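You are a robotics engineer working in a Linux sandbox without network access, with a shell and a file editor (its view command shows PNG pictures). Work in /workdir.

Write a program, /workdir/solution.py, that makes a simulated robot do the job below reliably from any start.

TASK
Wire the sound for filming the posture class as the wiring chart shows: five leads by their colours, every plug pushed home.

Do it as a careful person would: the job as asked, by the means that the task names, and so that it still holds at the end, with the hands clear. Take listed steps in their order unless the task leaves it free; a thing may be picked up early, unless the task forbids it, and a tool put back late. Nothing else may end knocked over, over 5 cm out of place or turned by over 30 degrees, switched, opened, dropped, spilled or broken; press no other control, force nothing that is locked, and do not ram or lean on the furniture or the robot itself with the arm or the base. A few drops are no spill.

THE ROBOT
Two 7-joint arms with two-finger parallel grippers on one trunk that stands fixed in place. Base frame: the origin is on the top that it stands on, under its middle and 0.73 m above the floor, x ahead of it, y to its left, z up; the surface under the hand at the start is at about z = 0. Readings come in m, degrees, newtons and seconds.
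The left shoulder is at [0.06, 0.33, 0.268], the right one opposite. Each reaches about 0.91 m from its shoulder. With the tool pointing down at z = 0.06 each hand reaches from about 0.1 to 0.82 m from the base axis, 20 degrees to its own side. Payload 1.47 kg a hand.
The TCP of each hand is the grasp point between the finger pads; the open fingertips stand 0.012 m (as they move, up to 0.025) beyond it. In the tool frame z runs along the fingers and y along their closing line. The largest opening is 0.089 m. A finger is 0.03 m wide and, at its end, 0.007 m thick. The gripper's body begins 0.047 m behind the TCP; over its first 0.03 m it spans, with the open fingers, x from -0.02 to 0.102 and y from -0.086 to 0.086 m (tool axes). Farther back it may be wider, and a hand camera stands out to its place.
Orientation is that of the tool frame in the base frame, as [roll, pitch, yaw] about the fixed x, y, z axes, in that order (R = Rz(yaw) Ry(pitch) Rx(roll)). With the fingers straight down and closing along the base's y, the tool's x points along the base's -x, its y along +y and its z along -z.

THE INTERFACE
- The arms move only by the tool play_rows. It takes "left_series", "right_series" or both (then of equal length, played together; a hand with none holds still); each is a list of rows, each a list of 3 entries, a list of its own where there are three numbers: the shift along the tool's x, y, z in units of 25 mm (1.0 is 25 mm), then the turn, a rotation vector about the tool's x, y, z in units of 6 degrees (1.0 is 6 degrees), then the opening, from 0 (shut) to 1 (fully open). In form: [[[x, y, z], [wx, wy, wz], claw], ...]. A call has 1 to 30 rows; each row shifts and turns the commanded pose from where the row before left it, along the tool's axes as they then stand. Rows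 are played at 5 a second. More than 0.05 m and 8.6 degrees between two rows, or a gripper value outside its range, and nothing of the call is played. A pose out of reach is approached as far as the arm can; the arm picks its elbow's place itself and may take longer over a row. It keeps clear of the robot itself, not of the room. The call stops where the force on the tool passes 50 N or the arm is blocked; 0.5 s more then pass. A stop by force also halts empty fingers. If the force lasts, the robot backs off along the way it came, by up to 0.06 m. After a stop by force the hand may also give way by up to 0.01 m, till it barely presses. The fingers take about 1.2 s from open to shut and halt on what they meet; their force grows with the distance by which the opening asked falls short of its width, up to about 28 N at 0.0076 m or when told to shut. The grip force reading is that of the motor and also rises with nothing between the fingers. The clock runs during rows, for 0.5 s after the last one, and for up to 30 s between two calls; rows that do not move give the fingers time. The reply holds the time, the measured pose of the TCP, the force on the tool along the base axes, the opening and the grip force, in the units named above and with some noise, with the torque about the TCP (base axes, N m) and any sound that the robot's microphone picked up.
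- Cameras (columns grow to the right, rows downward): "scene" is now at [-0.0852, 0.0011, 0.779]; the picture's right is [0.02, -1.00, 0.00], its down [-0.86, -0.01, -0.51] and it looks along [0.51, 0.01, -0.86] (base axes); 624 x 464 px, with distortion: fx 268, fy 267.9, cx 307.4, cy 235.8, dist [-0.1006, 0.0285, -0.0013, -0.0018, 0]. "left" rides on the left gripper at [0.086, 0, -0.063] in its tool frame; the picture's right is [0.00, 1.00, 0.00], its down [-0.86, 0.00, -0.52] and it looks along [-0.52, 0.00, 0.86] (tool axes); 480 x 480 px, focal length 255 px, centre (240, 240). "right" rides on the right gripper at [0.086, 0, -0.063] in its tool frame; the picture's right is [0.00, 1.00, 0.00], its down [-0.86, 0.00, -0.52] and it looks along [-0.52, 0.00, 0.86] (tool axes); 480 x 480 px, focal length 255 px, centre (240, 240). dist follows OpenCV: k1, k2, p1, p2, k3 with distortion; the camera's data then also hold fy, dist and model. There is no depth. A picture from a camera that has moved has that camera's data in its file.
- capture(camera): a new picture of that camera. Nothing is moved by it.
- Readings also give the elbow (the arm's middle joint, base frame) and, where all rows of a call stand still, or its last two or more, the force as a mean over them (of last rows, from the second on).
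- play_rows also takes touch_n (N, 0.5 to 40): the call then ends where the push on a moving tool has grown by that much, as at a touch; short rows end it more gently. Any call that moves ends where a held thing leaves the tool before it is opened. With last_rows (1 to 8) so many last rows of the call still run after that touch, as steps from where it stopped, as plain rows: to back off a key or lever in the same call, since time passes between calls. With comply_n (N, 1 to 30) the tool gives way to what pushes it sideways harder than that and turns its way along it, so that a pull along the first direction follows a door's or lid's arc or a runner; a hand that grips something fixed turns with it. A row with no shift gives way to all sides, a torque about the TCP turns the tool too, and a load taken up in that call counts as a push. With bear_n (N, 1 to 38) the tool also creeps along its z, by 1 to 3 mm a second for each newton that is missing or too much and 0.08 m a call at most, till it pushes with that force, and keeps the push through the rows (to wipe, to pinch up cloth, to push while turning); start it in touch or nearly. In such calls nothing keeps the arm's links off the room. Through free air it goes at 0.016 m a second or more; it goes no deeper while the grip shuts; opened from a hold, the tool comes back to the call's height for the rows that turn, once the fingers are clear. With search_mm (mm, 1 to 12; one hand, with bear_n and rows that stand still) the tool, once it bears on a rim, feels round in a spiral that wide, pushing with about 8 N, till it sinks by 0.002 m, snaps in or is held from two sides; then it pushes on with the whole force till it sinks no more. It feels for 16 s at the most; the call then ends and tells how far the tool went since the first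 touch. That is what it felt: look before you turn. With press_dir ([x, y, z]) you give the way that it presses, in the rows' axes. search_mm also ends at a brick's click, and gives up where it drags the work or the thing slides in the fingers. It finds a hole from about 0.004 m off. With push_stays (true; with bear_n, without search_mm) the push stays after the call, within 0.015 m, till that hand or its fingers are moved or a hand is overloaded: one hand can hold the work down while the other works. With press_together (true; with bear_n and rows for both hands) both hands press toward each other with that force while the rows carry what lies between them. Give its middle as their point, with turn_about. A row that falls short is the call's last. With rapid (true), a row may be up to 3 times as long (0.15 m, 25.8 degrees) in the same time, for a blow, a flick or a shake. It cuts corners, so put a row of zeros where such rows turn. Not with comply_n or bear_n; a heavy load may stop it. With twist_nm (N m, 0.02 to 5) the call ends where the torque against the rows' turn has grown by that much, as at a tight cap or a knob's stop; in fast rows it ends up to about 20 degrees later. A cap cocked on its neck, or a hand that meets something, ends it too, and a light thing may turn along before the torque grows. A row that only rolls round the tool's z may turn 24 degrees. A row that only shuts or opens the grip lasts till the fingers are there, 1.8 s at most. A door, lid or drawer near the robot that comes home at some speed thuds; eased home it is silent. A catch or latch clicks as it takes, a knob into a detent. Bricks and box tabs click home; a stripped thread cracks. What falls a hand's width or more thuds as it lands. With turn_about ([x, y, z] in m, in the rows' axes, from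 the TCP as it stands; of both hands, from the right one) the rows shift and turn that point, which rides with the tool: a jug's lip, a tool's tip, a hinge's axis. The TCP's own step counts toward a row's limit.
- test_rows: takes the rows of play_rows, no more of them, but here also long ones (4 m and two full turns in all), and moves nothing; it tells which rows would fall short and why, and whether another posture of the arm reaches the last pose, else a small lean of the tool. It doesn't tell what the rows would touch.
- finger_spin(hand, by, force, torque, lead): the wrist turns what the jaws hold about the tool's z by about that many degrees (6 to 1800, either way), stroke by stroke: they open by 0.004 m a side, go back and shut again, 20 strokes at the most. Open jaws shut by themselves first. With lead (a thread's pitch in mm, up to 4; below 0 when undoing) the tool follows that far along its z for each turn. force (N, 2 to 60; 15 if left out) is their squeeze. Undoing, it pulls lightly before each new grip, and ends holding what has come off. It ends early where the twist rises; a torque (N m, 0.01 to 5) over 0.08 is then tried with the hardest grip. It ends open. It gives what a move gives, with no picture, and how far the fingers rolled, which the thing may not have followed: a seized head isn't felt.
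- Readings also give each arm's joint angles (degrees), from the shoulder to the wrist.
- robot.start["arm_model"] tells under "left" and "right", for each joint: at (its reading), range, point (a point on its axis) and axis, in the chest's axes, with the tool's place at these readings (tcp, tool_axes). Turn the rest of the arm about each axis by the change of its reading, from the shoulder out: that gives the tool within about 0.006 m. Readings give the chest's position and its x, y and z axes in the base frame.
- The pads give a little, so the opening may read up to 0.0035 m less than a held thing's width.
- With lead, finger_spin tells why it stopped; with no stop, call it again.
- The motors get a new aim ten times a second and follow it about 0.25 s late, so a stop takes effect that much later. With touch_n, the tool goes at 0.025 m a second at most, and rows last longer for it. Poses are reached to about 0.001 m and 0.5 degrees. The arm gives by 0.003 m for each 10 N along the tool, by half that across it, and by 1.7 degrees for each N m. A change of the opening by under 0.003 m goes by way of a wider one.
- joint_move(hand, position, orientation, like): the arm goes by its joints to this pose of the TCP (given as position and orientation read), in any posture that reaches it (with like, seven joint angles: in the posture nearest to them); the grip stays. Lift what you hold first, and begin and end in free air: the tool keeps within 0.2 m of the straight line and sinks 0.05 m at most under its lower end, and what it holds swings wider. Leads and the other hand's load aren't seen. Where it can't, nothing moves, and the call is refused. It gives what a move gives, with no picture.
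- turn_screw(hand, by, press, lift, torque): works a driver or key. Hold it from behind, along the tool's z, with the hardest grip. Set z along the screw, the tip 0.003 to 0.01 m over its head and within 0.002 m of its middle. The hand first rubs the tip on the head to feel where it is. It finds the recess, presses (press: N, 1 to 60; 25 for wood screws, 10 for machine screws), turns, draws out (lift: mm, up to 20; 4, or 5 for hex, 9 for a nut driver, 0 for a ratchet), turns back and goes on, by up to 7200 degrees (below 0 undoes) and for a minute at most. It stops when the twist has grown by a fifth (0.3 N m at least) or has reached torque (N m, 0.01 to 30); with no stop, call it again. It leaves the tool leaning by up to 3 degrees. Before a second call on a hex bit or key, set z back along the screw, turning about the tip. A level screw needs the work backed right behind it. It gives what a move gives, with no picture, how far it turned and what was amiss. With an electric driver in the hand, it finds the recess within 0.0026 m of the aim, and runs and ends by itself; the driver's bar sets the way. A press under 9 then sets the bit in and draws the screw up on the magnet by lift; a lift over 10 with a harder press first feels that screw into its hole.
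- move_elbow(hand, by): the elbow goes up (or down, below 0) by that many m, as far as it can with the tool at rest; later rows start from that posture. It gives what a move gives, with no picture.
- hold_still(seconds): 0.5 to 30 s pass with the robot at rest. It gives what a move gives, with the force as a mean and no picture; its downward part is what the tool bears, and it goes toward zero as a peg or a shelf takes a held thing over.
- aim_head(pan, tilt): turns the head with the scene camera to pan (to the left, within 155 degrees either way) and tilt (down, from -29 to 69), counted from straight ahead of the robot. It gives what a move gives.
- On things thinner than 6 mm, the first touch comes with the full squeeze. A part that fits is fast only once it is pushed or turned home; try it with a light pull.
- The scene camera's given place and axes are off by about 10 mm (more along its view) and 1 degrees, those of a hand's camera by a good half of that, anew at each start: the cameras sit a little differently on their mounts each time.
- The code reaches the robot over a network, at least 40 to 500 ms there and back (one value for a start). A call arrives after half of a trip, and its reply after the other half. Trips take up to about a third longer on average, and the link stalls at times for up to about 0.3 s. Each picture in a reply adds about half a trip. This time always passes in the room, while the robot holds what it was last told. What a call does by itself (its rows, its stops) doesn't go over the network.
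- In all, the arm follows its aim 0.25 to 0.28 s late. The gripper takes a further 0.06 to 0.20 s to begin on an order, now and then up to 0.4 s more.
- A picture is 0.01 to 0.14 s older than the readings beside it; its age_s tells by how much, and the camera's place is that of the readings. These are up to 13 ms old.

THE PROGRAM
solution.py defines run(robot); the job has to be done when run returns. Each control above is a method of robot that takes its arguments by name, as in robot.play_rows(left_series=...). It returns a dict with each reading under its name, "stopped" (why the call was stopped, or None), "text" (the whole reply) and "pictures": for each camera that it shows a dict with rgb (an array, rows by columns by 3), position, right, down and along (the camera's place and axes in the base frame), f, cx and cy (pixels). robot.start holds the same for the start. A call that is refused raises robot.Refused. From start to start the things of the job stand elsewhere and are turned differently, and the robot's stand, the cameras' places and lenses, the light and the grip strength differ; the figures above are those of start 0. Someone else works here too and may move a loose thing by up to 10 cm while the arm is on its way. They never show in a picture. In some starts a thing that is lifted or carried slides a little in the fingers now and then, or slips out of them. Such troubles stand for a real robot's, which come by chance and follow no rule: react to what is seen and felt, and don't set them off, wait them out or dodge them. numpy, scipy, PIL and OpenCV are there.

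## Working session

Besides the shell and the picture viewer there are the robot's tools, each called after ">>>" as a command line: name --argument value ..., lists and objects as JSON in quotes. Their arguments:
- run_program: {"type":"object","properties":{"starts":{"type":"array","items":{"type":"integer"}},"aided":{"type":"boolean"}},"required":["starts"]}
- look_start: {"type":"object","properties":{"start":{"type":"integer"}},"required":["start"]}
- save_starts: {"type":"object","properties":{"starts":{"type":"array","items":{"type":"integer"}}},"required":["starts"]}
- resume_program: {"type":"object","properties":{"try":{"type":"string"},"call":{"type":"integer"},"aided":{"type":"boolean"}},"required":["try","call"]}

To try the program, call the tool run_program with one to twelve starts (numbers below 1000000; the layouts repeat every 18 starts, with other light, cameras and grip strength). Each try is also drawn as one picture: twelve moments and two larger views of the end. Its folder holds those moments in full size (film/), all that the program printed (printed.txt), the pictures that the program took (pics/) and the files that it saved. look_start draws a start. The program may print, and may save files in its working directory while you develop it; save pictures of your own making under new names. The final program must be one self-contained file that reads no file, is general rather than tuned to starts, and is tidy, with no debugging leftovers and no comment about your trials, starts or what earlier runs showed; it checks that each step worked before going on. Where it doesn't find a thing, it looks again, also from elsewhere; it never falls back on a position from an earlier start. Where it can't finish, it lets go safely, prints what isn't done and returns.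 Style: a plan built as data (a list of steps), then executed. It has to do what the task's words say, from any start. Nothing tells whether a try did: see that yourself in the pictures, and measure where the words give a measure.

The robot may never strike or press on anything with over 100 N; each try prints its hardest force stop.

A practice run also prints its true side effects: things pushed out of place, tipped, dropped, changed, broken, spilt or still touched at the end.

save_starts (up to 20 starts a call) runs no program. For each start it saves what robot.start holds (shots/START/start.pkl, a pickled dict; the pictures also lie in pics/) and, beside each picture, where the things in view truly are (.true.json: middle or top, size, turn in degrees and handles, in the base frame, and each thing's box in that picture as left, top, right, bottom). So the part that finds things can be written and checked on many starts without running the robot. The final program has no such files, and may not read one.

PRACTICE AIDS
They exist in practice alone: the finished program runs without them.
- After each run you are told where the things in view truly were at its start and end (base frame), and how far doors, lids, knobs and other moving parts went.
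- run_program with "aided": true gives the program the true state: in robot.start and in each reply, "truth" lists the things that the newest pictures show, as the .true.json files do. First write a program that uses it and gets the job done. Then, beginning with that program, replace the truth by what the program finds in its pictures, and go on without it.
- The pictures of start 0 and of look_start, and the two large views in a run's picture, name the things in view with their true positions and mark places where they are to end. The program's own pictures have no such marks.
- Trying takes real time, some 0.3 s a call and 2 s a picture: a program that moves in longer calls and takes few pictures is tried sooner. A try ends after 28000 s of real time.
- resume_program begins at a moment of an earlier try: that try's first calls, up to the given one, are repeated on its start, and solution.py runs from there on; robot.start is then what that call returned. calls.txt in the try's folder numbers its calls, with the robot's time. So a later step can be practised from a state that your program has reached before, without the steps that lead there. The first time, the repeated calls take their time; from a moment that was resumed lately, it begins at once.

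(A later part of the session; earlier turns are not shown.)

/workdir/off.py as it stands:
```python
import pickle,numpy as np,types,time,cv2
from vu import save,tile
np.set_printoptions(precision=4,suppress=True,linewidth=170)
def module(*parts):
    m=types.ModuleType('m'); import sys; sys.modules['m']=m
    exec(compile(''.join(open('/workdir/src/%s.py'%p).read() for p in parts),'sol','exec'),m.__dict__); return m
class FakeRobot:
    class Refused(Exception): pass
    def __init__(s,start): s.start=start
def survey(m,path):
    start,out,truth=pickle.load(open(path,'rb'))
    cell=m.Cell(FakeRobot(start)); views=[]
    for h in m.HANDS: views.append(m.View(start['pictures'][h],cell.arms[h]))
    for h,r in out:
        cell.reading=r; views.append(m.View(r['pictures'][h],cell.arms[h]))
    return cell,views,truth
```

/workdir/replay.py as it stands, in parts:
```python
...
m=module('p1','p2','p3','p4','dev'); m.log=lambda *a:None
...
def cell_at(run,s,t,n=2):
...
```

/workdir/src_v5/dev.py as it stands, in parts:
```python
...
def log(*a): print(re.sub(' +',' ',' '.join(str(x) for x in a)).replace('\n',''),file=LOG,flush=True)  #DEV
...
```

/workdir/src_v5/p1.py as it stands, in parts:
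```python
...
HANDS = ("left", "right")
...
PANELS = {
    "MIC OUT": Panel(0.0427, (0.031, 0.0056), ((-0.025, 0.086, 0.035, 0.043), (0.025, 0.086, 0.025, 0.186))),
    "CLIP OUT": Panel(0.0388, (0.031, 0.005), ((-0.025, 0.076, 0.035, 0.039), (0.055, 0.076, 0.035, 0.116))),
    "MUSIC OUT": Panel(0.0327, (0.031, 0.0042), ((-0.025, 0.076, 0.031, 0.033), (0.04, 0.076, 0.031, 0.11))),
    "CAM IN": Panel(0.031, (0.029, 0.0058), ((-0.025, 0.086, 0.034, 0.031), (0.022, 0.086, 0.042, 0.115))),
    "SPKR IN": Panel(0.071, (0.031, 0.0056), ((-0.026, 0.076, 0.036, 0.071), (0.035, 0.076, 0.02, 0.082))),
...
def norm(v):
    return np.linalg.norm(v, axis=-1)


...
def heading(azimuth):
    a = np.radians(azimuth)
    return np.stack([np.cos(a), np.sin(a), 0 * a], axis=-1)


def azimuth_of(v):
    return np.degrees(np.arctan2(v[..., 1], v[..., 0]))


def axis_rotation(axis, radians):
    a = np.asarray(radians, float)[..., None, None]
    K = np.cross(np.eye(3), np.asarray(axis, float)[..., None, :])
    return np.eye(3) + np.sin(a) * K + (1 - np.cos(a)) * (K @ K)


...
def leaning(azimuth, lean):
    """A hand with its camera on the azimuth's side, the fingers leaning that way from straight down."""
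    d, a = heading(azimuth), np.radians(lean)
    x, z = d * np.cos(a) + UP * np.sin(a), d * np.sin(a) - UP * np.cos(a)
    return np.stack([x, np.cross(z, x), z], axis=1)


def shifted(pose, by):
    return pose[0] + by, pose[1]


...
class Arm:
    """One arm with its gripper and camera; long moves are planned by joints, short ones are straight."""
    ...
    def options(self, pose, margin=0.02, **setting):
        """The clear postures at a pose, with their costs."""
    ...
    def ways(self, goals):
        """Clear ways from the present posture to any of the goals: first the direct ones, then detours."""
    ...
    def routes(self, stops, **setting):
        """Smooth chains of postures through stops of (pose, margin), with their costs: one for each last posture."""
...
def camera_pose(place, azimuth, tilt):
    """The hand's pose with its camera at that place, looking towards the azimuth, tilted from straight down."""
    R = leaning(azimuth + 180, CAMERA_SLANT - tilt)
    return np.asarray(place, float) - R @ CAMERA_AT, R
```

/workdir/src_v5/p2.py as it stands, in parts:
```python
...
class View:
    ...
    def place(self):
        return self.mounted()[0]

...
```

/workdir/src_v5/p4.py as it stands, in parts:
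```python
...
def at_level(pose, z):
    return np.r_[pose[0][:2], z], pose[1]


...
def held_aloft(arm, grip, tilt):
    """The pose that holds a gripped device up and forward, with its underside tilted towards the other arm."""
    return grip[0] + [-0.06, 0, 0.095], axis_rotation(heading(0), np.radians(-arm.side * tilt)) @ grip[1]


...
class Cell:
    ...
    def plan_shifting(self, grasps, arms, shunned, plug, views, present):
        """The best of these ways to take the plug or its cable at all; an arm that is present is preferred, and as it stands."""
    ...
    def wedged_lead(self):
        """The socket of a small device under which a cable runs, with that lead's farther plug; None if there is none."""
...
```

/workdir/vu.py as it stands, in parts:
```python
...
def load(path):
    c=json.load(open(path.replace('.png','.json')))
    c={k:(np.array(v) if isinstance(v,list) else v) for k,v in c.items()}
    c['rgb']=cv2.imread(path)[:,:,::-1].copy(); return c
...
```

```bash
cd /workdir && sed -n 471,930p src/p4.py
```

```text
                                 heading(azimuth_of(plug.direction) + np.arange(-40, 41, 10.0)))
        seen, misfit = fit_plug(seen, [view], np.array([0.01, 0.01, 0.0001, 0.5, 0.002]))
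        log("close", round(score, 2), round(misfit, 3), ((seen.shoulder - plug.shoulder) * 1000).round(), truth(self, seen))  #DEV
        if score < 0.5 or misfit > 0.08:
            raise Setback(f"the {plug.lead.colour} plug is not where it was seen")
        return seen, view

    def close_in(self, plug, plan, record):
        """Brings a hand over the plug and measures it from there; gives the move to make, which it also records."""
        moves = [plan(plug, self.views, None)]
        try:
            for _ in range(3):
                move, arm = moves[-1], moves[-1].arm
                log("move", plug.shoulder.round(3), round(float(azimuth_of(plug.direction))), arm.name, move.grasp, move.approach, round(move.cost, 1), move.posture.round())  #DEV
                arm.other.park()
                arm.set_gap(0.055)
                arm.travel([move.posture])
                if move.grasp.on_cable:
                    return move
                plug, view = self.look_closely(arm, plug)
                move = plan(plug, [view], arm)
                moves.append(move)
                if move.arm is arm:
                    log("then", move.grasp, move.approach, round(move.cost, 1), round(np.abs(move.posture - arm.joints).max()))  #DEV
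                    if np.abs(move.posture - arm.joints).max() > 45:
                        arm.rise(0.2)
                    if np.abs(move.posture - arm.joints).max() > 12:
                        arm.travel([move.posture])
                    return move
                arm.rise(CARRY_HEIGHT)
            raise Setback(f"no steady way to take the {plug.lead.colour} plug was found")
        finally:
            record.append(moves[-1])

    def pick(self, move):
        """Takes the plug; tells whether it sits well enough in the fingers to be plugged in."""
        arm, plug, grasp, width = move.arm, move.plug, move.grasp, move.grasp.width(move.plug.lead)
        arm.slide(shifted(grasp.pose(plug), UP * 0.085))
        if not grasp.on_cable:
            seen, _ = self.look_closely(arm, plug)
            if norm(seen.shoulder - plug.shoulder) > 0.008:
                raise Setback(f"the {plug.lead.colour} plug has moved")
            plug = seen
        pose = grasp.pose(plug)
        arm.set_gap(grasp.gap(plug.lead))
        if arm.slide(shifted(pose, UP * 0.015), touch_n=6):
            log("met", ((arm.pose[0] - pose[0]) * 1000).round(), self.reading["stopped"], brief(arm)); arm.look()  #DEV
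            raise Setback(f"the hand met something over the {plug.lead.colour} plug")
        arm.slide(pose, step=0.003, touch_n=4)
        arm.set_gap(0.0)
        short = arm.pose[0][2] - pose[0][2]
        log("shut", arm.gap, ((arm.pose[0] - pose[0]) * 1000).round(1), truth(self, plug))  #DEV
        if not 0.3 * width < arm.gap < width + 0.002:
            raise Setback(f"the fingers shut to {arm.gap * 1000:.0f} mm on the {plug.lead.colour} lead")
        arm.holding = Hold(plug, grasp, arm.gap, in_tool(grasp.squared(plug), arm.pose))
        return move.approach is not None and width - 0.0015 < arm.gap < width + 0.0007 and short < 0.002

    def lay_down(self, arm, socket=None):
        """Lays the held plug on a free part of the table, if possible so that it can be taken for the socket."""
        plug, grasp = arm.holding.plug, arm.holding.grasp
        arm.rise(grasp.pose(plug)[0][2] + SHIFT_LIFT)
        arm.check_hold()
        for place in self.resting_places(arm.holding, socket):
            pose = replace(grasp, level=JUST_OFF + 0.001).pose(place)
            chains, costs = arm.routes([(pose, 0.005), (shifted(pose, UP * (SHIFT_LIFT if arm.pose[0][2] < 0.1 else 0.1)), 0.012)])
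            goals = chains[np.argsort(costs + norm(chains[:, -1] - arm.joints) / 40)[:24:3], -1]
            goals = [goal for goal in goals if arm.line_is_clear(arm.joints, goal, arm.holding.held)]
            if goals:
                log("lay", place.shoulder.round(3), round(float(azimuth_of(place.direction))))  #DEV
                arm.travel(goals)
                arm.slide(pose, step=0.005, touch_n=3)
                arm.let_go(arm.gap + 0.009)
                return arm.rise(CARRY_HEIGHT)
        raise Setback(f"there is no free place for the {plug.lead.colour} plug")

    def draw_out(self, lead, plug, socket, partner):
        """Takes a lead by its cable, wherever that runs, and draws its free end out onto the open table."""
        self.look_further()
        course = cable_behind(self.views, plug, 0.22) if plug else []
        if len(course) < 8:
            plug, course = self.free_end(lead, partner)
        grasps = cable_grasps(plug, course)
        log("draw out", plug.shoulder.round(3), len(grasps), len(self.views), len(course))  #DEV
        plan = partial(self.plan_shifting, grasps, self.arms.values(), socket.earlier_moves)
        move = self.close_in(plug, plan, socket.earlier_moves)
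        self.pick(move)
        self.lay_down(move.arm, socket)

    def recover(self):
        """After a setback: lays down what is still held, if need be right where it was taken, and takes the hands up."""
        for arm in self.arms.values():
            if arm.holding:
                try:
                    self.lay_down(arm)
                except Setback:
                    log("recover: no place")  #DEV
                    if arm.gap > 0.001:
                        taken, _ = arm.holding.grasp.pose(arm.holding.plug)
                        arm.slide((np.r_[taken[:2], arm.pose[0][2]], arm.pose[1]), touch_n=5)
                        arm.slide(at_level(arm.pose, taken[2]), step=0.005, touch_n=3)
            if arm.opening == 0:
                arm.let_go(min(arm.gap + 0.012, FULL_GAP))
            arm.rise(CARRY_HEIGHT)

    # ------------------------------------------------------------ plugging in

    def line_up(self, arm, socket, approach):
        """Measures the plug in the fingers and the ring under it; gives the hand's pose with the plug home."""
        hold, lead = arm.holding, arm.holding.held.lead
        for _ in range(3):
            if arm.slide(plugging_stops(hold.held, socket, approach)[1][0], touch_n=8):
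                raise Setback(f"the hand met something on its way to {socket.label}")
            arm.check_hold()
            view, guess = arm.look(), in_room(hold.held, arm.pose)
            plug = held_plug(view, guess)
            if plug is None:
                raise Setback(f"the {lead.colour} plug cannot be made out in the fingers")
            slid = dot(plug.shoulder - guess.shoulder, guess.direction)
            hold.held = in_tool(Plug(lead, plug.at(lead.pin) - guess.direction * lead.pin, guess.direction), arm.pose)
            sightings = self.ring_sightings(socket, [view])
            off = view.at_height(sightings[0][1], socket.place[2]) - socket.place if sightings else np.zeros(3)
            log("cover", {l.colour: round(covered(self.views + [view], level_grid(socket.place + UP * 0.003, 0.009, 0.009, 0.001), [l]).sum()) for l in LEADS if covered(self.views + [view], level_grid(socket.place + UP * 0.003, 0.009, 0.009, 0.001), [l]).sum() > 2})  #DEV
            log("hover slid", round(slid * 1000, 1), "side", round(dot(plug.at(lead.pin) - guess.shoulder, arm.pose[1][:, 1]) * 1000, 1), "ring", (off * 1000).round(1) if sightings else None, truth(self, plug), brief(arm))  #DEV
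            if sightings:
                along = unit(view.ray(sightings[0][1]) * [1, 1, 0])
                self.relocate(socket, socket.place + off - along * np.clip(dot(off, along), -0.001, 0.001), socket.turn)
            if abs(slid) < 0.003 and norm(off) < 0.004:
                return upright_pose(hold.held, socket.place, approach)
        raise Setback(f"the {lead.colour} plug does not stay put over {socket.label}")

    def feel_in(self, arm, mouth, approach):
        """Taps with the pin round the hand's pose for the hole's mouth until it slides in; gives how far ahead that was."""
        lead = arm.holding.held.lead
        finder, axes = HoleFinder(lead, 0.002), np.stack([heading(approach), heading(approach + 90), UP], axis=1)

        def spot():
            return (arm.pose[0] - mouth[0]) @ axes

        for _ in range(18):
            aim = finder.aim()
            over = shifted(mouth, axes @ aim + UP * 0.002)
            arm.slide(shifted(over, UP * 0.002), step=0.004)
            arm.slide(over, step=0.002)
            arm.slide(shifted(over, -UP * (0.0045 + finder.depth)), step=0.0007, touch_n=1.5)
            arm.check_hold()
            chance = finder.note_tap(spot())
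            log("  tap", (aim * 1000).round(1), (spot() * 1000).round(1), round(chance, 2), brief(arm))  #DEV
            if chance > 0.5 or spot()[2] < aim[2] - finder.depth:
                level = aim[2] - finder.depth
                arm.slide(at_level(arm.pose, mouth[0][2] + level - 0.004), step=0.001, touch_n=6)
                log("  try", (spot() * 1000).round(1), brief(arm))  #DEV
                if spot()[2] < level - 0.002:
                    return spot()[0]
                finder.note_refusal(spot())
            arm.slide(shifted(arm.pose, UP * max(aim[2] + 0.002 - spot()[2], 0.002)), step=0.004)
        raise Setback("the pin did not find the hole")

    def straighten(self, arm, ahead):
        """A hole found well ahead of its place means a leaning plug: the hand turns about the pin's tip to right it."""
        plug = in_room(arm.holding.held, arm.pose)
        lean = (ahead - np.clip(ahead, -0.0015, 0.0015)) / (GRIP_BACK + plug.lead.pin)
        if abs(lean) > 0.015:
            (p, R), tip = arm.pose, plug.at(plug.lead.pin) - unit(arm.pose[1][:, 2] * [1, 1, 0]) * ahead
            turn = axis_rotation(unit(np.cross(R[:, 2], UP)), np.clip(lean, -0.14, 0.14))
            arm.slide((tip + turn @ (p - tip), turn @ R), step=0.002)
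            log("straighten", round(np.degrees(lean), 1), truth(self, plug), brief(arm))  #DEV

    def press(self, arm, floor, idle_force, most_force):
        """Pushes the plug down step by step, giving way to side forces, until it snaps in and bears; gives the last push."""
        self.snapped, push, line = False, np.zeros(3), arm.pose[0]
        while push[2] < (15 if self.snapped else most_force) and arm.pose[0][2] > floor:
            give = np.clip(0.0002 * push, -0.0012, 0.0012) * (norm(push[:2]) > 1.2)
            line = line + give / 2
            sideways = (give + 0.6 * (line - arm.pose[0])) * [1, 1, 0]
            arm.slide(shifted(arm.pose, sideways - UP * (0.002 if self.snapped else 0.003)), step=0.002, rest=3)
            arm.check_hold()
            push = arm.reading("force") - idle_force
            log("  push", ((arm.pose[0] - [*line[:2], floor + 0.008]) * 1000).round(1), brief(arm))  #DEV
        arm.slide(shifted(arm.pose, UP * 0.0002 * max(push[2] - 3, 0)), step=0.002)
        return push[2]

    def seat(self, arm, socket, home):
        """With the fingers open round a plug that stands in its socket: takes it higher up and pushes it home.

        If it stays a little short, the fingertips first rake the panel beside it, to sweep a cable from under its shoulder.
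        """
        ahead = unit(home[1][:, 2] * [1, 1, 0])
        for stroke in RAKE_STROKES:
            if stroke and socket.proud < 0.007:
                start, end = (shifted(home, ahead * reach - UP * 0.0025) for reach in stroke)
                arm.slide(shifted(start, UP * 0.01), step=0.005, touch_n=4)
                arm.slide(start, step=0.002, touch_n=3)
                arm.slide(at_level(end, arm.pose[0][2]), step=0.002, touch_n=8)
                log("raked", ((arm.pose[0] - home[0]) * 1000).round(1), brief(arm))  #DEV
            arm.slide(shifted(home, UP * (socket.proud + 0.007) + ahead * 0.004), step=0.004, rest=3)
            idle_force = arm.reading("force")
            arm.set_gap(0.0)
            if not socket.lead.radius < arm.gap < 2 * socket.lead.radius + 0.008:
                raise Setback(f"the fingers shut to {arm.gap * 1000:.0f} mm on the plug in {socket.label}")
            self.press(arm, home[0][2] + 0.001, idle_force, 23)
            socket.home, socket.proud = self.snapped, max(arm.pose[0][2] - home[0][2] - 0.006, 0.003)
            log("AFRESH", socket.label, socket.home, round(socket.proud, 4), truth(self, Plug(socket.lead, socket.place, -UP)))  #DEV
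            arm.let_go(2 * socket.lead.radius + 0.009)
            if socket.home:
                return

    def back_out(self, arm, lead):
        """Draws the open hand back along its fingers, feeling for a loop of cable round them, until no loop can reach."""
        start, back = arm.pose, -arm.pose[1][:, 2]
        arm.slide(shifted(start, UP * 0.015 + unit(back * [1, 1, 0]) * 0.04))
        far = len(self.anchors(lead)) == 2 and len(arm.options(shifted(start, back * 0.23))[0])
        end = shifted(start, back * (0.23 if far else 0.135))
        for swerve in ((0, 0, 0), (0, 0.06, 0), (0, -0.06, 0), (0.06, 0, 0), (-0.06, 0, 0)):
            if not arm.slide(shifted(end, start[1] @ swerve), touch_n=2.5):
                return
            log("SNAG", (arm.pose[0] - start[0]).round(3), brief(arm)); arm.look()  #DEV
            arm.slide(shifted(arm.pose, -back * 0.02))
        raise Setback("a cable holds the hand back")

    def plug_in(self, arm, socket):
        """Carries the held plug to the socket, pushes it home and lets go."""
        lead = arm.holding.held.lead
        arm.rise(CARRY_HEIGHT)
        arm.check_hold()
        routes = sorted(self.plugging_routes(arm, arm.holding.held, socket), key=lambda route: route[0] + norm(route[2] - arm.joints) / 60)
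        _, approach, _ = routes[arm.travel([before for _, _, before in routes[:60]])]
        log("before", approach, arm.joints.round(), brief(arm))  #DEV
        arm.check_hold()
        arm.look()  #DEV
        try:
            home = self.line_up(arm, socket, approach)
            self.call("hold_still", seconds=0.8)
            idle_force = arm.reading("force")
            self.straighten(arm, self.feel_in(arm, shifted(home, UP * lead.pin), approach))
            push = self.press(arm, home[0][2] - 0.008, idle_force, 19)
            if not self.snapped and (push < 6 or arm.pose[0][2] > home[0][2] + 0.55 * lead.pin):
                raise Setback(f"the {lead.colour} plug did not go into {socket.label}")
        except Setback:
            socket.failed_approaches.append(approach)
            _, (hover, _), (before, _) = plugging_stops(arm.holding.held, socket, approach)
            arm.slide(at_level(arm.pose, max(hover[0][2], arm.pose[0][2])), step=0.005)
            arm.slide(before)
            raise
        socket.lead, socket.home, socket.proud = lead, self.snapped, max(arm.pose[0][2] - home[0][2], 0.002)
        arm.look()  #DEV
        log("DONE", socket.label, socket.home, truth(self, Plug(lead, socket.place, -UP)))  #DEV
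        arm.let_go(2 * lead.radius + 0.009)
        if not socket.home:
            self.seat(arm, socket, at_level(arm.pose, home[0][2]))
        self.back_out(arm, lead)
        arm.look()  #DEV

    def push_home(self, socket):
        """Comes back to a plug that stands in its socket but has not snapped in."""
        lying = Plug(socket.lead, UP * socket.lead.radius, heading(0))
        held = in_tool(lying, Grasp().pose(lying))
        routes = [(*route, arm) for arm in self.arms.values() for route in self.plugging_routes(arm, held, socket)]
        if not routes:
            raise Setback(f"no hand can get at the plug in {socket.label}")
        _, approach, before, arm = min(routes, key=lambda route: route[0])
        socket.failed_approaches.append(approach)
        home = upright_pose(held, socket.place, approach)
        arm.other.park()
        arm.set_gap(2 * socket.lead.radius + 0.012)
        arm.travel([before])
        arm.slide(shifted(home, UP * 0.03 - heading(approach) * 0.04))
        if not arm.slide(shifted(home, UP * (socket.proud + 0.007)), touch_n=3):
            self.seat(arm, socket, home)
        self.back_out(arm, socket.lead)

    def connect(self, lead, label, partner):
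        """Sees to it that a plug of the lead is home in the socket."""
        socket = self.sockets[label]
        if not socket.lead:
            self.plug_in(self.fetch(lead, socket, self.sockets[partner]), socket)
        elif not socket.home:
            self.push_home(socket)
        if not socket.home:
            raise Setback(f"the {lead.colour} plug has not snapped into {label}")

    def fetch(self, lead, socket, partner):
        """Takes the lead's end for the socket, first shifting it if it cannot be taken as it lies; gives the arm that has it.

        An end that is not seen, or still lies where two tries failed, is drawn out by its cable.
        """
        side = np.sign(socket.place[1] - partner.place[1])
        for _ in range(4):
            log("==", lead.colour, socket.label, "t", self.reading["time"])  #DEV
            self.look_over()
            plug = max(self.find_plugs(lead), key=lambda plug: side * plug.shoulder[1], default=None)
            self.track(socket)
            socket.plug_places += [plug.shoulder] if plug else []
            if not plug or sum(norm(place - plug.shoulder) < 0.025 for place in socket.plug_places) % 3 == 0:
                self.draw_out(lead, plug, socket, partner)
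                continue
            move = self.close_in(plug, partial(self.plan_move, socket), socket.earlier_moves)
            if self.pick(move):
                return move.arm
            self.lay_down(move.arm, socket)
        raise Setback(f"the {lead.colour} plug could not be taken so that it fits {socket.label}")

    # ------------------------------------------------------------ before and after

    def grip_device(self, arm, socket):
        """Takes a small device by its sides; gives the hand's pose there."""
        choices, gap = [], 2 * PANELS[socket.label].blocks[0][2] + 0.008
        for lean in (-10, -20, -30):
            grip = np.r_[socket.place[:2], 0.031], leaning(socket.turn + 180, lean)
            stops = [(shifted(grip, -grip[1][:, 2] * 0.1), 0.015), (grip, -0.002)] + [(held_aloft(arm, grip, tilt), -np.inf) for tilt in (0, 30, 60)]
            choices += [(cost, chain[0], grip) for chain, cost in zip(*arm.routes(stops, gap=gap))]
        if not choices:
            raise Setback(f"no hand can get at the device with {socket.label}")
        _, posture, grip = min(choices, key=lambda choice: choice[0])
        log("grip device", socket.label, arm.name, posture.round(), grip[1][:, 2].round(2))  #DEV
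        arm.set_gap(gap)
        arm.travel([posture])
        if arm.slide(grip, touch_n=5):
            raise Setback(f"the hand met something at the device with {socket.label}")
        arm.set_gap(0.0)
        if arm.gap < gap - 0.018:
            raise Setback(f"the fingers missed the device with {socket.label}")
        return grip

    def unwedge(self, socket, plug):
        """Frees a cable that is wedged under a small device: one hand lifts and tilts that, the other tugs the far plug."""
        puller = self.arms[HANDS[int(plug.shoulder[1] < socket.place[1])]]
        holder, pull = puller.other, np.array([-0.05, 0.12 * puller.side, 0])
        self.pick(self.close_in(plug, partial(self.plan_shifting, SHIFTING_GRASPS, [puller], []), []))
        puller.rise(0.075)
        grip, start, goal = self.grip_device(holder, socket), puller.pose, shifted(puller.pose, pull)
        try:
            holder.slide(shifted(grip, UP * 0.03), step=0.006)
            for tilt, force in ((0, 4), (50, 8), (65, 10), (65, 14), (80, 14)):
                holder.slide(held_aloft(holder, grip, tilt), step=0.01, touch_n=10)
                stuck = puller.slide(goal, step=0.005, touch_n=force)
                log("tug", tilt, force, stuck, ((puller.pose[0] - goal[0]) * 1000).round(), brief(puller), brief(holder), holder.pose[1][:, 2].round(2)); holder.look()  #DEV
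                puller.check_hold()
                if not stuck:
                    break
                puller.slide(shifted(puller.pose, -unit(pull) * 0.025))
        finally:
            holder.slide(held_aloft(holder, grip, 0), step=0.01, touch_n=10)
            holder.slide(shifted(grip, UP * 0.02), step=0.01, touch_n=10)
            holder.slide(shifted(grip, -UP * 0.002), step=0.002, touch_n=7)
            log("put back", ((holder.pose[0] - grip[0]) * 1000).round(), brief(holder))  #DEV
            holder.let_go(holder.gap + 0.008)
            holder.slide(shifted(holder.pose, -grip[1][:, 2] * 0.1))
        holder.rise(0.2)
        holder.park()
        puller.holding.plug = puller.holding.plug.carried(at_level(start, 0), at_level(puller.pose, 0))
        self.lay_down(puller)
        self.survey({socket.label})

    def wedged_lead(self):
        """The socket of a small device under which a cable runs, with that lead's farther plug; None if there is none."""
        for lead in LEADS:
            plugs = self.find_plugs(lead)
            for plug in plugs:
                course = [plug.at(-BODY), plug.at(-BODY - RELIEF)] + cable_behind(self.views, plug, 0.09)
                onward = course[-1] + heading(azimuth_of(course[-1] - course[-2])) * np.arange(0, 0.115 - 0.01 * len(course), 0.005)[:, None]
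                for socket in self.sockets.values():
                    if not socket.on_mixer and box_distance(onward, socket.device_boxes()[:1]).min() == 0:
                        return socket, max(plugs, key=lambda other: norm(other.shoulder - socket.place))
        return None

    def free_leads(self):
        """Sees to it that no lead runs under a small device, which it would drag along."""
        self.look_over()
        wedged = self.wedged_lead()
        if wedged:
            self.unwedge(*wedged)
            self.look_over()
            if self.wedged_lead():
                raise Setback("a lead still runs under a device")

    def top_first(self, leads):
        """The leads in an order in which those on top come first, else as near to the given one as may be."""
        under = {lead: overlaid(self.views, lead) for lead in leads}
        log("overlay", [(a.colour, b.colour, round(v)) for a in leads for b, v in under[a].items() if v > 2])  #DEV
        return min(permutations(leads), key=lambda order: sum(min(under[first][later], 20) + 2 * (leads.index(first) > leads.index(later))
                                                              for first, later in combinations(order, 2)))

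    def inspect(self):
        """Looks whether the plugs are still in: a socket is empty again if its ring shows with no plug over it."""
        self.look_over()
        for socket in self.sockets.values():
            body = socket.place + UP * np.linspace(0.006, 0.024, 7)[None, :, None]
            if socket.lead and self.ring_sightings(socket, self.views) and all(
                    view.sample(view.tint(socket.lead), body).mean() < 0.2 for view in self.views):
                log("EMPTY AGAIN", socket.label)  #DEV
                socket.lead, socket.home = None, False

    def withdraw(self):
        for arm in self.arms.values():
            arm.rise(CARRY_HEIGHT)
            arm.park()


# ---------------------------------------------------------------- the job

CHART = {GREEN: ("MUSIC OUT", "MUSIC"), BLUE: ("CAM IN", "CAM"), YELLOW: ("CLIP OUT", "CLIP"),
         PURPLE: ("SPKR IN", "SPKR"), RED: ("MIC OUT", "MIC")}


@dataclass
class Step:
    """A piece of the job in words, and the method of the cell, with its arguments, that does it."""
    words: str
    action: object
    arguments: tuple = ()


PREPARING = [Step("find the sockets", Cell.survey, (set(PANELS),))]
FREEING = [Step("free the leads that run under a device", Cell.free_leads)]
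FINISHING = [Step("take the hands clear", Cell.withdraw)]
ROUNDS, TRIES, TIME_LIMIT = 4, 4, 4000
TIME_LIMIT = 2400  #DEV


def wiring_plan(cell):
    """The steps still to do, lead by lead; each lead goes into its device first, which keeps the cable off the mixer."""
    steps = [Step(f"plug the {lead.colour} lead into {label}", Cell.connect, (lead, label, partner))
             for lead in cell.top_first(list(CHART)) for label, partner in permutations(CHART[lead]) if not cell.sockets[label].home]
    return steps and steps + [Step("look the wiring over", Cell.inspect)]


def execute(cell, plan):
    """Carries out the steps in turn; a step that meets a setback is tried again, and then passed over."""
    for step in plan:
        for _ in range(TRIES):
            if cell.reading["time"] > TIME_LIMIT and step not in FINISHING:
                break
            try:
                step.action(cell, *step.arguments)
                break
            except Setback as setback:
                log("SETBACK", step.words, setback)  #DEV
                print(f"Setback in the step '{step.words}': {setback}.")
                with suppress(Setback):
                    cell.recover()


def run(robot):
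    cell = Cell(robot)
    for arm in cell.arms.values():
        arm.rise(0.28)
    execute(cell, PREPARING)
    if cell.sockets:
        execute(cell, FREEING)
        for _ in range(ROUNDS):
            execute(cell, wiring_plan(cell))
    execute(cell, FINISHING)
    missing = [label for label in PANELS if label not in cell.sockets or not cell.sockets[label].home]
    print("Not done: no plug is home in " + ", ".join(missing) + "." if missing else "All ten plugs are home.")
```

```bash
cd /workdir && cat t28.py t27.py replay.py src/res.py src/x_a.py build.py
```

```text
from replay import *
ims=[]
for s,t,t1,c,lab in eval(sys.argv[1]):
    cell=cell_at(23,s,t); P=pictures(23,s); lead=L[c]; PA=[cell.sockets[l] for l in m.CHART[lead] if l!=lab][0]
    sel=[(tt,f) for (cc,tt),f in P if t+.3<tt<t1 and load(f)['position'][2]>.2]
    V=cell.views=[view(cell,f) for tt,f in sel]; print(s,t,len(V))
    if len(V)<3: continue
    cell.look_further=lambda:None
    t0=time.time(); pp,course=cell.free_end(lead,PA); print('  end',pp.shoulder.round(3),m.azimuth_of(pp.direction),len(course),course[0].round(3),course[-1].round(3),'%.1f'%(time.time()-t0)); cell.sockets[lab].plug_places=[pp.shoulder]*3
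    for v in V[:4]:
        im=v.rgb.copy()
        for p in course: cv2.circle(im,tuple(v.project(p).round().astype(int)),1,(255,0,0),-1)
        ims.append(im)
    pl=cell.loose_plugs(lead,V); print('  plugs',[(p.shoulder.round(3),len(m.cable_behind(V,p,.22))) for p in pl])
    class Stop(Exception): pass
    def ci(plug,plan,rec):
        mv=plan(plug,V,None); print('  move',mv.arm.name,mv.grasp,mv.grasp.spot(plug).round(3),mv.cost,plug.shoulder.round(3),m.azimuth_of(plug.direction))
        t0=time.time(); R=cell.resting_places(m.Hold(plug,mv.grasp,0,None),cell.sockets[lab]); print('  rest',[(x.shoulder[:2].round(3).tolist(),round(m.azimuth_of(x.direction)),mv.grasp.spot(x)[:2].round(3).tolist()) for x in R[:3]],len(R),'%.1fs'%(time.time()-t0)); raise Stop
    cell.close_in=ci
    for p in pl[:1]+[None]:
        try: cell.draw_out(lead,p,cell.sockets[lab],PA)
        except (Stop,m.Setback) as e: print('  ',repr(e))
save('a',tile(ims,4))
from replay import *
cell=cell_at(23,4,290); arm=cell.arms['right']; O=cell.arms['left']
def setq(a,q):
    p,R=a.linkage.pose(np.array(q,float)); cell.reading={**cell.reading,a.name+'_joint angles':list(q),a.name+'_position':p,a.name+'_orientation':m.Rotation.from_matrix(R).as_euler('xyz',degrees=True),a.name+'_finger_gap':.055}
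setq(O,m.Arm.PARKED)
q,c=arm.options(m.camera_pose((.25,-.21,.38),0,12)); goal=np.array([-15,76,78,122,-118,29,44.])
print('goal',arm.linkage.pose(goal)[0],arm.clearance(goal[None]))
for q0 in [m.Arm.PARKED]+list(q[np.argsort(c)][:30:10]):
    setq(arm,q0); t=time.time(); w=next(arm.ways([goal]),None); print(q0.round(),w and len(w[1]),'%.1f'%(time.time()-t))
Q=q0+(goal-q0)*np.linspace(0,1,15)[:,None]; print(np.c_[arm.linkage.pose(Q)[0],np.array(arm.clearance(Q)).T])
t=time.time(); [arm.line_is_clear(q0,goal) for _ in range(20)]; print((time.time()-t)/20)
# neighbourhood of goal
r=np.random.default_rng(0); V=goal+r.normal(0,15,(200,7)); print(np.mean([arm.line_is_clear(v,goal) for v in V]))
from off import *
from vu import load
from pv import pictures
import os,re,sys
m=module('p1','p2','p3','p4','dev'); m.log=lambda *a:None
def view(cell,f,gap=0.089):
    h='left' if 'left' in f else 'right'; arm=cell.arms[h]; v0=m.View(cell.robot.start['pictures'][h],arm); v=m.View(load(f),arm)
    p0,R0=cell.start_pose[h]; Rt=v.given_axes@v0.given_axes.T@R0; v.hand_pose=(v.given_place-Rt@R0.T@(v0.given_place-p0),Rt); v.gap=gap; return v
def cell_at(run,s,t,n=2):
    cell=m.Cell(FakeRobot(pickle.load(open(f'shots/{s%18}/start.pkl','rb')))); cell.start_pose={h:a.pose for h,a in cell.arms.items()}
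    P=pictures(run,s); c=f'v/cell{run}_{s}.pkl'; arms=list(cell.arms.values())
    if not os.path.exists(c):
        t0=[float(l.split()[-1]) for l in open(f'runs/{run:03d}_start{s}/log.txt') if l.startswith('==')][0]; V=[view(cell,f) for (_,tt),f in P if tt<t0][:18]
        S=[(v,p) for v in V for p in m.find_rings(v,np.array([0.45,0,0.045]),0.15,0.58,scales=(0.93,1.1))]
        for tol in (0.014,0.004): G=m.group_sightings(S,tol,2); m.calibrate(arms,G)
        K=m.name_sockets(m.group_sightings(S,0.002,2),.25)
        pickle.dump(({k:(x.place,x.turn) for k,x in K.items()},[(a.mount,m.colour_cast([v for v in V if v.arm is a])) for a in arms]),open(c,'wb'))
    K,A=pickle.load(open(c,'rb')); cell.sockets={k:m.Socket(k,*x) for k,x in K.items()}
    for a,(mo,w) in zip(arms,A): a.mount,a.white=mo,w
    now=0
    for l in open(f'runs/{run:03d}_start{s}/log.txt'):
        if l.startswith('=='): now=float(l.split()[-1]); lead=[x for x in m.LEADS if x.colour==l.split()[1]][0]
        if now>=t-1: break
        if l.startswith('DONE'): cell.sockets[re.match(r'DONE (.*) (True|False)',l)[1]].lead=lead
    cell.views=[view(cell,f) for (c,tt),f in P if tt>t+.2 and load(f)['position'][2]>.3][:n]
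    return cell
L={l.colour[0]:l for l in m.LEADS}
def why(cell,plug):
    out={}
    for g in m.SHIFTING_GRASPS:
        if not cell.has_room(g,plug): k='room'
        elif g.crowding(plug,cell.views)>60: k='crowd'
        else:
            pose=g.pose(plug); k=''
            for a in cell.arms.values():
                for i,(ps,mg) in enumerate(m.picking_stops(pose,pose[0][2]+.04)):
                    q=a.linkage.postures(ps)
                    if not len(q): k+=f' ik{i}'; break
                    th,ro=a.clearance(q[::3],gap=g.gap(plug.lead),other_at=m.Arm.PARKED)
                    if not ((th>mg)&(ro>.005)).any(): k+=f' thing{i}' if not (th>mg).any() else f' robot{i}'; break
                else: k+=' ok'
        out[k]=out.get(k,0)+1
    return out
if __name__=='__main__':
  for a in sys.argv[2:]:
    s,t,c=a.split(':'); cell=cell_at(int(sys.argv[1]),int(s),float(t))
    for p in cell.loose_plugs(L[c],cell.views)[:2]:
        print(a,p.shoulder.round(3),round(m.azimuth_of(p.direction)),'dev %.3f'%m.box_distance(p.at(-.014),cell.device_boxes()),why(cell,p))
import pickle,sys,os
class Proxy:
    def __init__(s,robot,start): s.__dict__.update(robot=robot,start=start)
    def __getattr__(s,k): return getattr(s.robot,k)
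def resumed(robot,run,s,plugged=()):
    st=pickle.load(open(f'/workdir/shots/{s%18}/start.pkl','rb')); r=robot.hold_still(seconds=.5)
    cell=Cell(Proxy(robot,{**st,**r})); now=r['time']; f=f'/workdir/runs/{run:03d}_start{s}/state.pkl'
    if os.path.exists(f):
        S=pickle.load(open(f,'rb')); K,A=S[max(t for t in S if t<=now+.1)]
        cell.sockets={k:Socket(k,p,t,{l.colour:l for l in LEADS}.get(c),h,fa) for k,(p,t,c,h,fa) in K.items()}
    else:
        K,A=pickle.load(open(f'/workdir/v/cell{run}_{s}.pkl','rb')); cell.sockets={k:Socket(k,*x) for k,x in K.items()}; t=0
        for l in open(f'/workdir/runs/{run:03d}_start{s}/log.txt'):
            if l.startswith('=='): t=float(l.split()[-1]); lead=[x for x in LEADS if x.colour==l.split()[1]][0]
            if t>now: break
            if l.startswith('DONE'): x=re.match(r'DONE (.*) (True|False)',l); cell.sockets[x[1]].lead=lead; cell.sockets[x[1]].home=x[2]=='True'
    for a,(mo,w) in zip(cell.arms.values(),A):
        a.mount,a.white=mo,w
        if r[a.name+'_gripper_force']>10: a.opening=0.0
    return cell
def things(cell,*names): return [(t['name'],t['centre'],t.get('yaw'),t.get('tilt')) for t in cell.reading.get('truth',[]) if any(n in t['name'] for n in names)]
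def run(robot):
    t=robot.start['time']
    s,label={826:(11,'CLIP'),1440:(10,'MIC'),1263:(11,'MUSIC'),1448:(9,'SPKR')}.get(min((826,1440,1263,1448),key=lambda x:abs(x-t)))
    cell=resumed(robot,23,s); socket=cell.sockets[label]; lead=socket.lead
    arm=[a for a in cell.arms.values() if a.opening==0][0]
    def show(w): arm.look(); print(w,((arm.pose[0]-home[0])*1000).round(1),brief(arm),truth(cell,Plug(lead,socket.place,-UP)),things(cell,'mixer')[:1])
    p,R=arm.pose; corner=(p+R@[FINGER_HALF,0,FINGER_END])
    print('corner',((corner-socket.place)*1000).round(1))
    home=(p+UP*(socket.place[2]+.003-corner[2]),R); ahead=unit(R[:,2]*[1,1,0])
    show('start'); arm.let_go(2*lead.radius+.009)
    def afresh():
        arm.slide(shifted(home,UP*.010+ahead*.004),step=.004,rest=3); idle=arm.reading('force'); show('regrip')
        arm.set_gap(0.0); cell.press(arm,home[0][2]+.001,idle,19); show(f'pressed {cell.snapped}'); arm.let_go(2*lead.radius+.009); return cell.snapped
    for a,b in ((-.003,.026),(-.003,.032),(.022,-.004)):
        start,end=(shifted(home,ahead*d-UP*.0025) for d in (a,b))
        arm.slide(shifted(start,UP*.01),step=.005,touch_n=4); arm.slide(start,step=.002,touch_n=3); show('down')
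        arm.slide(at_level(end,arm.pose[0][2]),step=.002,touch_n=8); show('raked')
        if afresh(): break
    cell.back_out(arm,lead); show('out')
import sys,glob
parts=sorted(glob.glob('/workdir/src/p[0-9].py'))
s=''.join(open(p).read() for p in parts)
if 'final' in sys.argv: s=''.join(l for l in s.splitlines(True) if '#DEV' not in l)
else: s+='\n\n'+open('/workdir/src/dev.py').read()
for a in sys.argv[1:]:
    if a.endswith('.py'): s+='\n'+open(a).read()
open('/workdir/solution.py','w').write(s); compile(s,'s','exec'); print(s.count('\n'),'lines')
```

```bash
cd /workdir && cat > t30.py <<'E'
from replay import *
from functools import partial
def setq(cell,a,q):
    p,R=a.linkage.pose(np.array(q,float)); cell.reading={**cell.reading,a.name+'_joint angles':list(q),a.name+'_position':p,a.name+'_orientation':m.Rotation.from_matrix(R).as_euler('xyz',degrees=True),a.name+'_finger_gap':.055}
for s in (6,16):
    t0=[float(l.split()[-1]) for l in open(f'runs/023_start{s}/log.txt') if l.startswith('==')][0]
    cell=cell_at(23,s,t0); cell.look_further=lambda:None
    for a in cell.arms.values(): setq(cell,a,m.Arm.PARKED)
    socket,plug=cell.wedged_lead(); print(s,socket.label,socket.place.round(3),plug.lead.colour,plug.shoulder.round(3),m.azimuth_of(plug.direction))
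    puller=cell.arms[m.HANDS[int(plug.shoulder[1]<socket.place[1])]]; holder=puller.other
    mv=cell.plan_shifting(m.SHIFTING_GRASPS,[puller],[],plug,cell.views,None); print(puller.name,mv.grasp,mv.cost,mv.posture.round())
    pose=m.at_level(mv.grasp.pose(plug),.075); q,c=puller.options(pose,0.0005); q=q[m.norm(q-mv.posture).argmin()]; setq(cell,puller,q)
    print('pull goal ok',len(puller.options(m.shifted(pose,[-.05,.12*puller.side,0]),.0005)[0]))
    gap=2*m.PANELS[socket.label].blocks[0][2]+.008
    for lean in (-10,-20,-30):
        grip=np.r_[socket.place[:2],.031],m.leaning(socket.turn+180,lean)
        stops=[(m.shifted(grip,-grip[1][:,2]*.1),.015),(grip,-.002)]+[(m.held_aloft(holder,grip,t),-np.inf) for t in (0,30,60)]
        ch,co=holder.routes(stops,gap=gap); print(lean,[len(holder.options(p,mg,gap=gap)[0]) for p,mg in stops],len(ch),co.min() if len(co) else None, len(co) and len(next(holder.ways([ch[co.argmin(),0]]),(0,[]))[1]))
    for st in m.SURVEY_STANDS+m.MORE_SURVEY_STANDS+m.OVERVIEW_STANDS+m.MORE_OVERVIEW_STANDS:
        for a in cell.arms.values(): setq(cell,a,m.Arm.PARKED)
        (x,y,z),az,ti=st; print([len(a.options(m.camera_pose((x,y*a.side,z),az*a.side,ti))[0]) for a in cell.arms.values()],end=' ')
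    print()
    cell.sockets={}
    for st in m.SURVEY_STANDS+m.MORE_SURVEY_STANDS:
        (x,y,z),az,ti=st; print([len(a.options(m.camera_pose((x,y*a.side,z),az*a.side,ti))[0]) for a in cell.arms.values()],end=' ')
    print()
E
python3 t30.py 2>&1 | tail -30
```

```text
6 CLIP OUT [0.366 0.202 0.039] purple [ 0.272 -0.205  0.008] -100.0
right G(14,0,50,0) 2.3340106448072024 [ 97.  10. -45. 134. -15.  84. 158.]
pull goal ok 33
-10 [36, 38, 36, 3, 9] 3 9.815208058491422 1
-20 [22, 13, 7, 0, 0] 0 None 0
-30 [0, 15, 0, 0, 0] 0 None 0
[43, 42] [34, 33] [35, 33] [29, 29] [27, 27] [55, 55] [39, 39] [0, 0] [18, 18] [36, 36] [26, 41] [44, 44] [27, 27] [31, 30] 
[39, 42] [32, 33] [31, 34] [28, 29] [26, 27] [54, 55] [36, 38] [0, 0] [17, 18] 
16 CAM IN [ 0.404 -0.227  0.031] green [0.357 0.143 0.006] 90.0
left G(14,0,25,0) 1.3509731177629032 [ 33.   1.  11. 134. -20.  64. 146.]
pull goal ok 30
-10 [38, 52, 36, 28, 22] 3 7.716703210349729 2
-20 [32, 18, 14, 1, 20] 4 10.344412779023028 2
-30 [2, 0, 0, 0, 0] 0 None 0
[43, 42] [33, 34] [34, 33] [28, 30] [27, 27] [55, 55] [39, 39] [0, 0] [18, 19] [36, 36] [41, 41] [46, 45] [24, 27] [30, 30] 
[39, 42] [32, 33] [31, 34] [28, 29] [26, 27] [54, 54] [36, 38] [0, 0] [17, 19] 
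```

```bash
cd /workdir && cat > t31.py <<'E'
from replay import *
def setq(cell,a,q):
    p,R=a.linkage.pose(np.array(q,float)); cell.reading={**cell.reading,a.name+'_joint angles':list(q),a.name+'_position':p,a.name+'_orientation':m.Rotation.from_matrix(R).as_euler('xyz',degrees=True),a.name+'_finger_gap':.055}
for s in (6,16):
    t0=[float(l.split()[-1]) for l in open(f'runs/023_start{s}/log.txt') if l.startswith('==')][0]
    cell=cell_at(23,s,t0); cell.look_further=lambda:None
    for a in cell.arms.values(): setq(cell,a,m.Arm.PARKED)
    socket,plug=cell.wedged_lead(); print(s,socket.label,socket.place.round(3),socket.turn)
    puller=cell.arms[m.HANDS[int(plug.shoulder[1]<socket.place[1])]]; holder=puller.other
    gap=2*m.PANELS[socket.label].blocks[0][2]+.008
    base={k:x.place.copy() for k,x in cell.sockets.items()}
    for d in ([0,0,0],[.03,0,0],[-.03,0,0],[0,.03,0],[0,-.03,0]):
      for k,x in cell.sockets.items(): x.place=base[k]+d
      out=[]
      for lean in (0,-5,-10,-15,-20):
        grip=np.r_[socket.place[:2],.031],m.leaning(socket.turn+180,lean)
        stops=[(m.shifted(grip,-grip[1][:,2]*.1),.015),(grip,-.002)]+[(m.held_aloft(holder,grip,t),-np.inf) for t in (0,30,60)]
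        ch,co=holder.routes(stops,gap=gap); out.append((lean,[len(holder.options(p,mg,gap=gap)[0]) for p,mg in stops],len(ch)))
      print(d,out)
      if d==[0,0,0]:
        grip=np.r_[socket.place[:2],.031],m.leaning(socket.turn+180,-10)
        stops=[(m.shifted(grip,-grip[1][:,2]*.1),.015),(grip,-.002)]+[(m.held_aloft(holder,grip,t),-np.inf) for t in (0,30,60)]
        ch,co=holder.routes(stops,gap=gap); print(ch[co.argmin()].round())
for a in cell.arms.values(): setq(cell,a,m.Arm.PARKED)
for st in [((0.24,-0.3,0.23),10,50),((0.24,-0.2,0.23),10,50),((0.2,0.2,0.23),-10,55),((0.2,0.3,0.23),0,55),((0.24,-0.15,0.25),-10,50)]:
    (x,y,z),az,ti=st; print(st,[len(a.options(m.camera_pose((x,y*a.side,z),az*a.side,ti))[0]) for a in cell.arms.values()])
E
python3 t31.py 2>&1 | tail -30; ls shots/0; python3 - <<'E'
import pickle,glob
for s in range(18):
    st=pickle.load(open(f'/workdir/shots/{s}/start.pkl','rb')); print(s,st['chest position'],end='; ')
E
```

```text
6 CLIP OUT [0.366 0.202 0.039] 0.0
[0, 0, 0] [(0, [41, 0, 40, 30, 35], 0), (-5, [40, 51, 38, 21, 30], 9), (-10, [36, 38, 36, 3, 10], 3), (-15, [33, 23, 23, 0, 0], 0), (-20, [22, 13, 7, 0, 0], 0)]
[[  87.  -55.  -61.  159.  -61.   63. -109.]
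 [ 103.  -38.  -90.  158.  -79.   41. -100.]
 [  83.  -60.  -55.  166.  -60.   66. -106.]
 [  59.  -84.  -77.  175.  -66.   55. -127.]
 [  42.  -92. -109.  174.  -60.   50. -157.]]
[0.03, 0, 0] [(0, [43, 0, 40, 45, 30], 0), (-5, [40, 48, 37, 32, 18], 6), (-10, [37, 28, 35, 28, 14], 5), (-15, [33, 26, 33, 9, 16], 7), (-20, [35, 14, 26, 0, 2], 0)]
[-0.03, 0, 0] [(0, [41, 0, 41, 15, 22], 0), (-5, [39, 46, 40, 0, 5], 0), (-10, [36, 32, 25, 0, 0], 0), (-15, [29, 15, 8, 0, 0], 0), (-20, [7, 8, 2, 0, 0], 0)]
[0, 0.03, 0] [(0, [44, 0, 40, 30, 42], 0), (-5, [40, 52, 37, 28, 33], 10), (-10, [36, 38, 31, 4, 24], 5), (-15, [33, 19, 10, 0, 7], 0), (-20, [9, 15, 3, 0, 0], 0)]
[0, -0.03, 0] [(0, [40, 0, 40, 29, 13], 0), (-5, [38, 30, 38, 20, 18], 8), (-10, [36, 29, 37, 5, 2], 0), (-15, [34, 26, 36, 0, 0], 0), (-20, [33, 18, 23, 0, 0], 0)]
16 CAM IN [ 0.404 -0.227  0.031] 5.0
[0, 0, 0] [(0, [0, 0, 42, 43, 58], 0), (-5, [0, 0, 38, 36, 30], 0), (-10, [38, 52, 36, 28, 22], 3), (-15, [33, 22, 33, 18, 17], 2), (-20, [32, 18, 14, 1, 20], 4)]
[[-42. -45.  63. 156.  53.  50. 155.]
 [-67. -42.  97. 153.  77.  38. 140.]
 [-34. -57.  61. 162.  57.  58. 155.]
 [-26. -36.  31. 167.  65.  54. 134.]
 [-20. -12.   1. 164.  69.  69. 110.]]
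[0.03, 0, 0] [(0, [0, 0, 46, 49, 32], 0), (-5, [0, 0, 40, 44, 35], 0), (-10, [43, 50, 38, 42, 34], 6), (-15, [37, 26, 33, 31, 26], 6), (-20, [37, 12, 32, 26, 15], 2)]
[-0.03, 0, 0] [(0, [0, 0, 40, 34, 45], 0), (-5, [0, 0, 38, 28, 39], 0), (-10, [36, 46, 34, 10, 32], 6), (-15, [34, 16, 13, 0, 11], 0), (-20, [11, 16, 4, 0, 0], 0)]
[0, 0.03, 0] [(0, [0, 0, 41, 46, 31], 0), (-5, [0, 0, 37, 36, 23], 0), (-10, [37, 28, 35, 27, 14], 4), (-15, [34, 22, 33, 16, 20], 6), (-20, [31, 14, 28, 3, 6], 1)]
[0, -0.03, 0] [(0, [0, 0, 42, 42, 56], 0), (-5, [0, 0, 38, 40, 56], 0), (-10, [38, 50, 35, 30, 45], 9), (-15, [34, 20, 27, 22, 23], 2), (-20, [26, 20, 8, 5, 34], 2)]
((0.24, -0.3, 0.23), 10, 50) [0, 0]
((0.24, -0.2, 0.23), 10, 50) [20, 20]
((0.2, 0.2, 0.23), -10, 55) [36, 36]
((0.2, 0.3, 0.23), 0, 55) [11, 11]
((0.24, -0.15, 0.25), -10, 50) [26, 28]
pics
start.pkl
0 [0.0001, -0.0, 0.2678]; 1 [-0.0001, -0.0001, 0.268]; 2 [-0.0001, 0.0, 0.2679]; 3 [0.0001, 0.0002, 0.268]; 4 [-0.0002, 0.0001, 0.2679]; 5 [-0.0001, -0.0002, 0.2682]; 6 [0.0002, 0.0, 0.268]; 7 [0.0001, -0.0001, 0.268]; 8 [0.0001, 0.0001, 0.268]; 9 [-0.0, -0.0, 0.2679]; 10 [0.0001, -0.0, 0.2679]; 11 [-0.0002, -0.0, 0.2678]; 12 [0.0001, 0.0001, 0.2679]; 13 [0.0001, -0.0001, 0.268]; 14 [-0.0001, 0.0, 0.2681]; 15 [0.0001, 0.0001, 0.268]; 16 [-0.0002, 0.0001, 0.268]; 17 [-0.0001, -0.0001, 0.2678]; 
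```

```bash
cd /workdir && cat > t31.py <<'E'
from replay import *
def setq(cell,a,q):
    p,R=a.linkage.pose(np.array(q,float)); cell.reading={**cell.reading,a.name+'_joint angles':list(q),a.name+'_position':p,a.name+'_orientation':m.Rotation.from_matrix(R).as_euler('xyz',degrees=True),a.name+'_finger_gap':.055}
def aloft(arm,grip,tilt,off): return grip[0]+off, m.axis_rotation(m.heading(0),np.radians(-arm.side*tilt))@grip[1]
for s in (6,16):
    t0=[float(l.split()[-1]) for l in open(f'runs/023_start{s}/log.txt') if l.startswith('==')][0]
    cell=cell_at(23,s,t0); cell.look_further=lambda:None
    for a in cell.arms.values(): setq(cell,a,m.Arm.PARKED)
    socket,plug=cell.wedged_lead(); print(s,{k:x.place.round(3).tolist() for k,x in cell.sockets.items()})
    puller=cell.arms[m.HANDS[int(plug.shoulder[1]<socket.place[1])]]; holder=puller.other
    gap=2*m.PANELS[socket.label].blocks[0][2]+.008
    base={k:x.place.copy() for k,x in cell.sockets.items()}
    for off in ([-.06,0,.095],[-.05,0,.13],[-.05,0,.15],[-.04,0,.15]):
     out=[]
     for d in ([0,0,0],[.03,0,0],[-.03,0,0],[0,.03,0],[0,-.03,0]):
      for k,x in cell.sockets.items(): x.place=base[k]+d
      o=[]
      for lean in (-3,-6,-10,-15,-20):
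        grip=np.r_[socket.place[:2],.031],m.leaning(socket.turn+180,lean)
        stops=[(m.shifted(grip,-grip[1][:,2]*.1),.015),(grip,-.002)]+[(aloft(holder,grip,t,off),-np.inf) for t in (0,30,60)]
        ch,co=holder.routes(stops,gap=gap); o.append(len(ch))
      out.append(o)
     print(off,out)
E
python3 t31.py 2>&1 | tail -30
```

```text
6 {'MIC': [0.35, -0.014, 0.049], 'MUSIC': [0.351, -0.052, 0.049], 'CLIP': [0.349, 0.024, 0.049], 'MUSIC OUT': [0.374, 0.113, 0.032], 'SPKR': [0.352, -0.09, 0.049], 'CAM': [0.353, -0.128, 0.049], 'MIC OUT': [0.495, 0.279, 0.042], 'CAM IN': [0.364, -0.235, 0.029], 'CLIP OUT': [0.366, 0.202, 0.039], 'SPKR IN': [0.367, -0.344, 0.069]}
[-0.06, 0, 0.095] [[9, 8, 3, 0, 0], [9, 4, 5, 7, 0], [4, 0, 0, 0, 0], [9, 9, 5, 0, 0], [4, 6, 0, 0, 0]]
[-0.05, 0, 0.13] [[13, 13, 10, 0, 0], [25, 13, 6, 9, 2], [10, 5, 0, 0, 0], [15, 12, 12, 3, 0], [10, 10, 3, 0, 0]]
[-0.05, 0, 0.15] [[15, 13, 7, 0, 0], [18, 14, 6, 10, 2], [12, 3, 0, 0, 0], [10, 7, 7, 3, 0], [10, 11, 4, 0, 0]]
[-0.04, 0, 0.15] [[17, 14, 9, 2, 0], [27, 10, 5, 4, 6], [12, 10, 0, 0, 0], [23, 9, 7, 7, 0], [11, 11, 7, 0, 0]]
16 {'CLIP OUT': [0.42, 0.202, 0.039], 'CLIP': [0.413, 0.017, 0.049], 'MUSIC OUT': [0.43, 0.103, 0.033], 'SPKR': [0.413, -0.097, 0.049], 'CAM': [0.413, -0.134, 0.049], 'MIC OUT': [0.403, 0.308, 0.043], 'MIC': [0.413, -0.021, 0.049], 'MUSIC': [0.413, -0.059, 0.049], 'CAM IN': [0.404, -0.227, 0.031], 'SPKR IN': [0.486, -0.337, 0.07]}
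[-0.06, 0, 0.095] [[0, 0, 3, 2, 4], [0, 0, 6, 6, 2], [0, 0, 6, 0, 0], [0, 0, 4, 6, 1], [0, 0, 9, 2, 2]]
[-0.05, 0, 0.13] [[0, 0, 10, 2, 6], [0, 0, 6, 7, 4], [0, 0, 10, 9, 0], [0, 0, 3, 6, 5], [0, 0, 9, 6, 4]]
[-0.05, 0, 0.15] [[0, 0, 10, 7, 7], [0, 0, 7, 10, 3], [0, 0, 6, 5, 0], [0, 0, 8, 3, 5], [0, 0, 10, 6, 5]]
[-0.04, 0, 0.15] [[0, 0, 14, 4, 7], [0, 0, 6, 6, 7], [0, 0, 6, 6, 2], [0, 0, 8, 4, 8], [0, 0, 11, 10, 5]]
```

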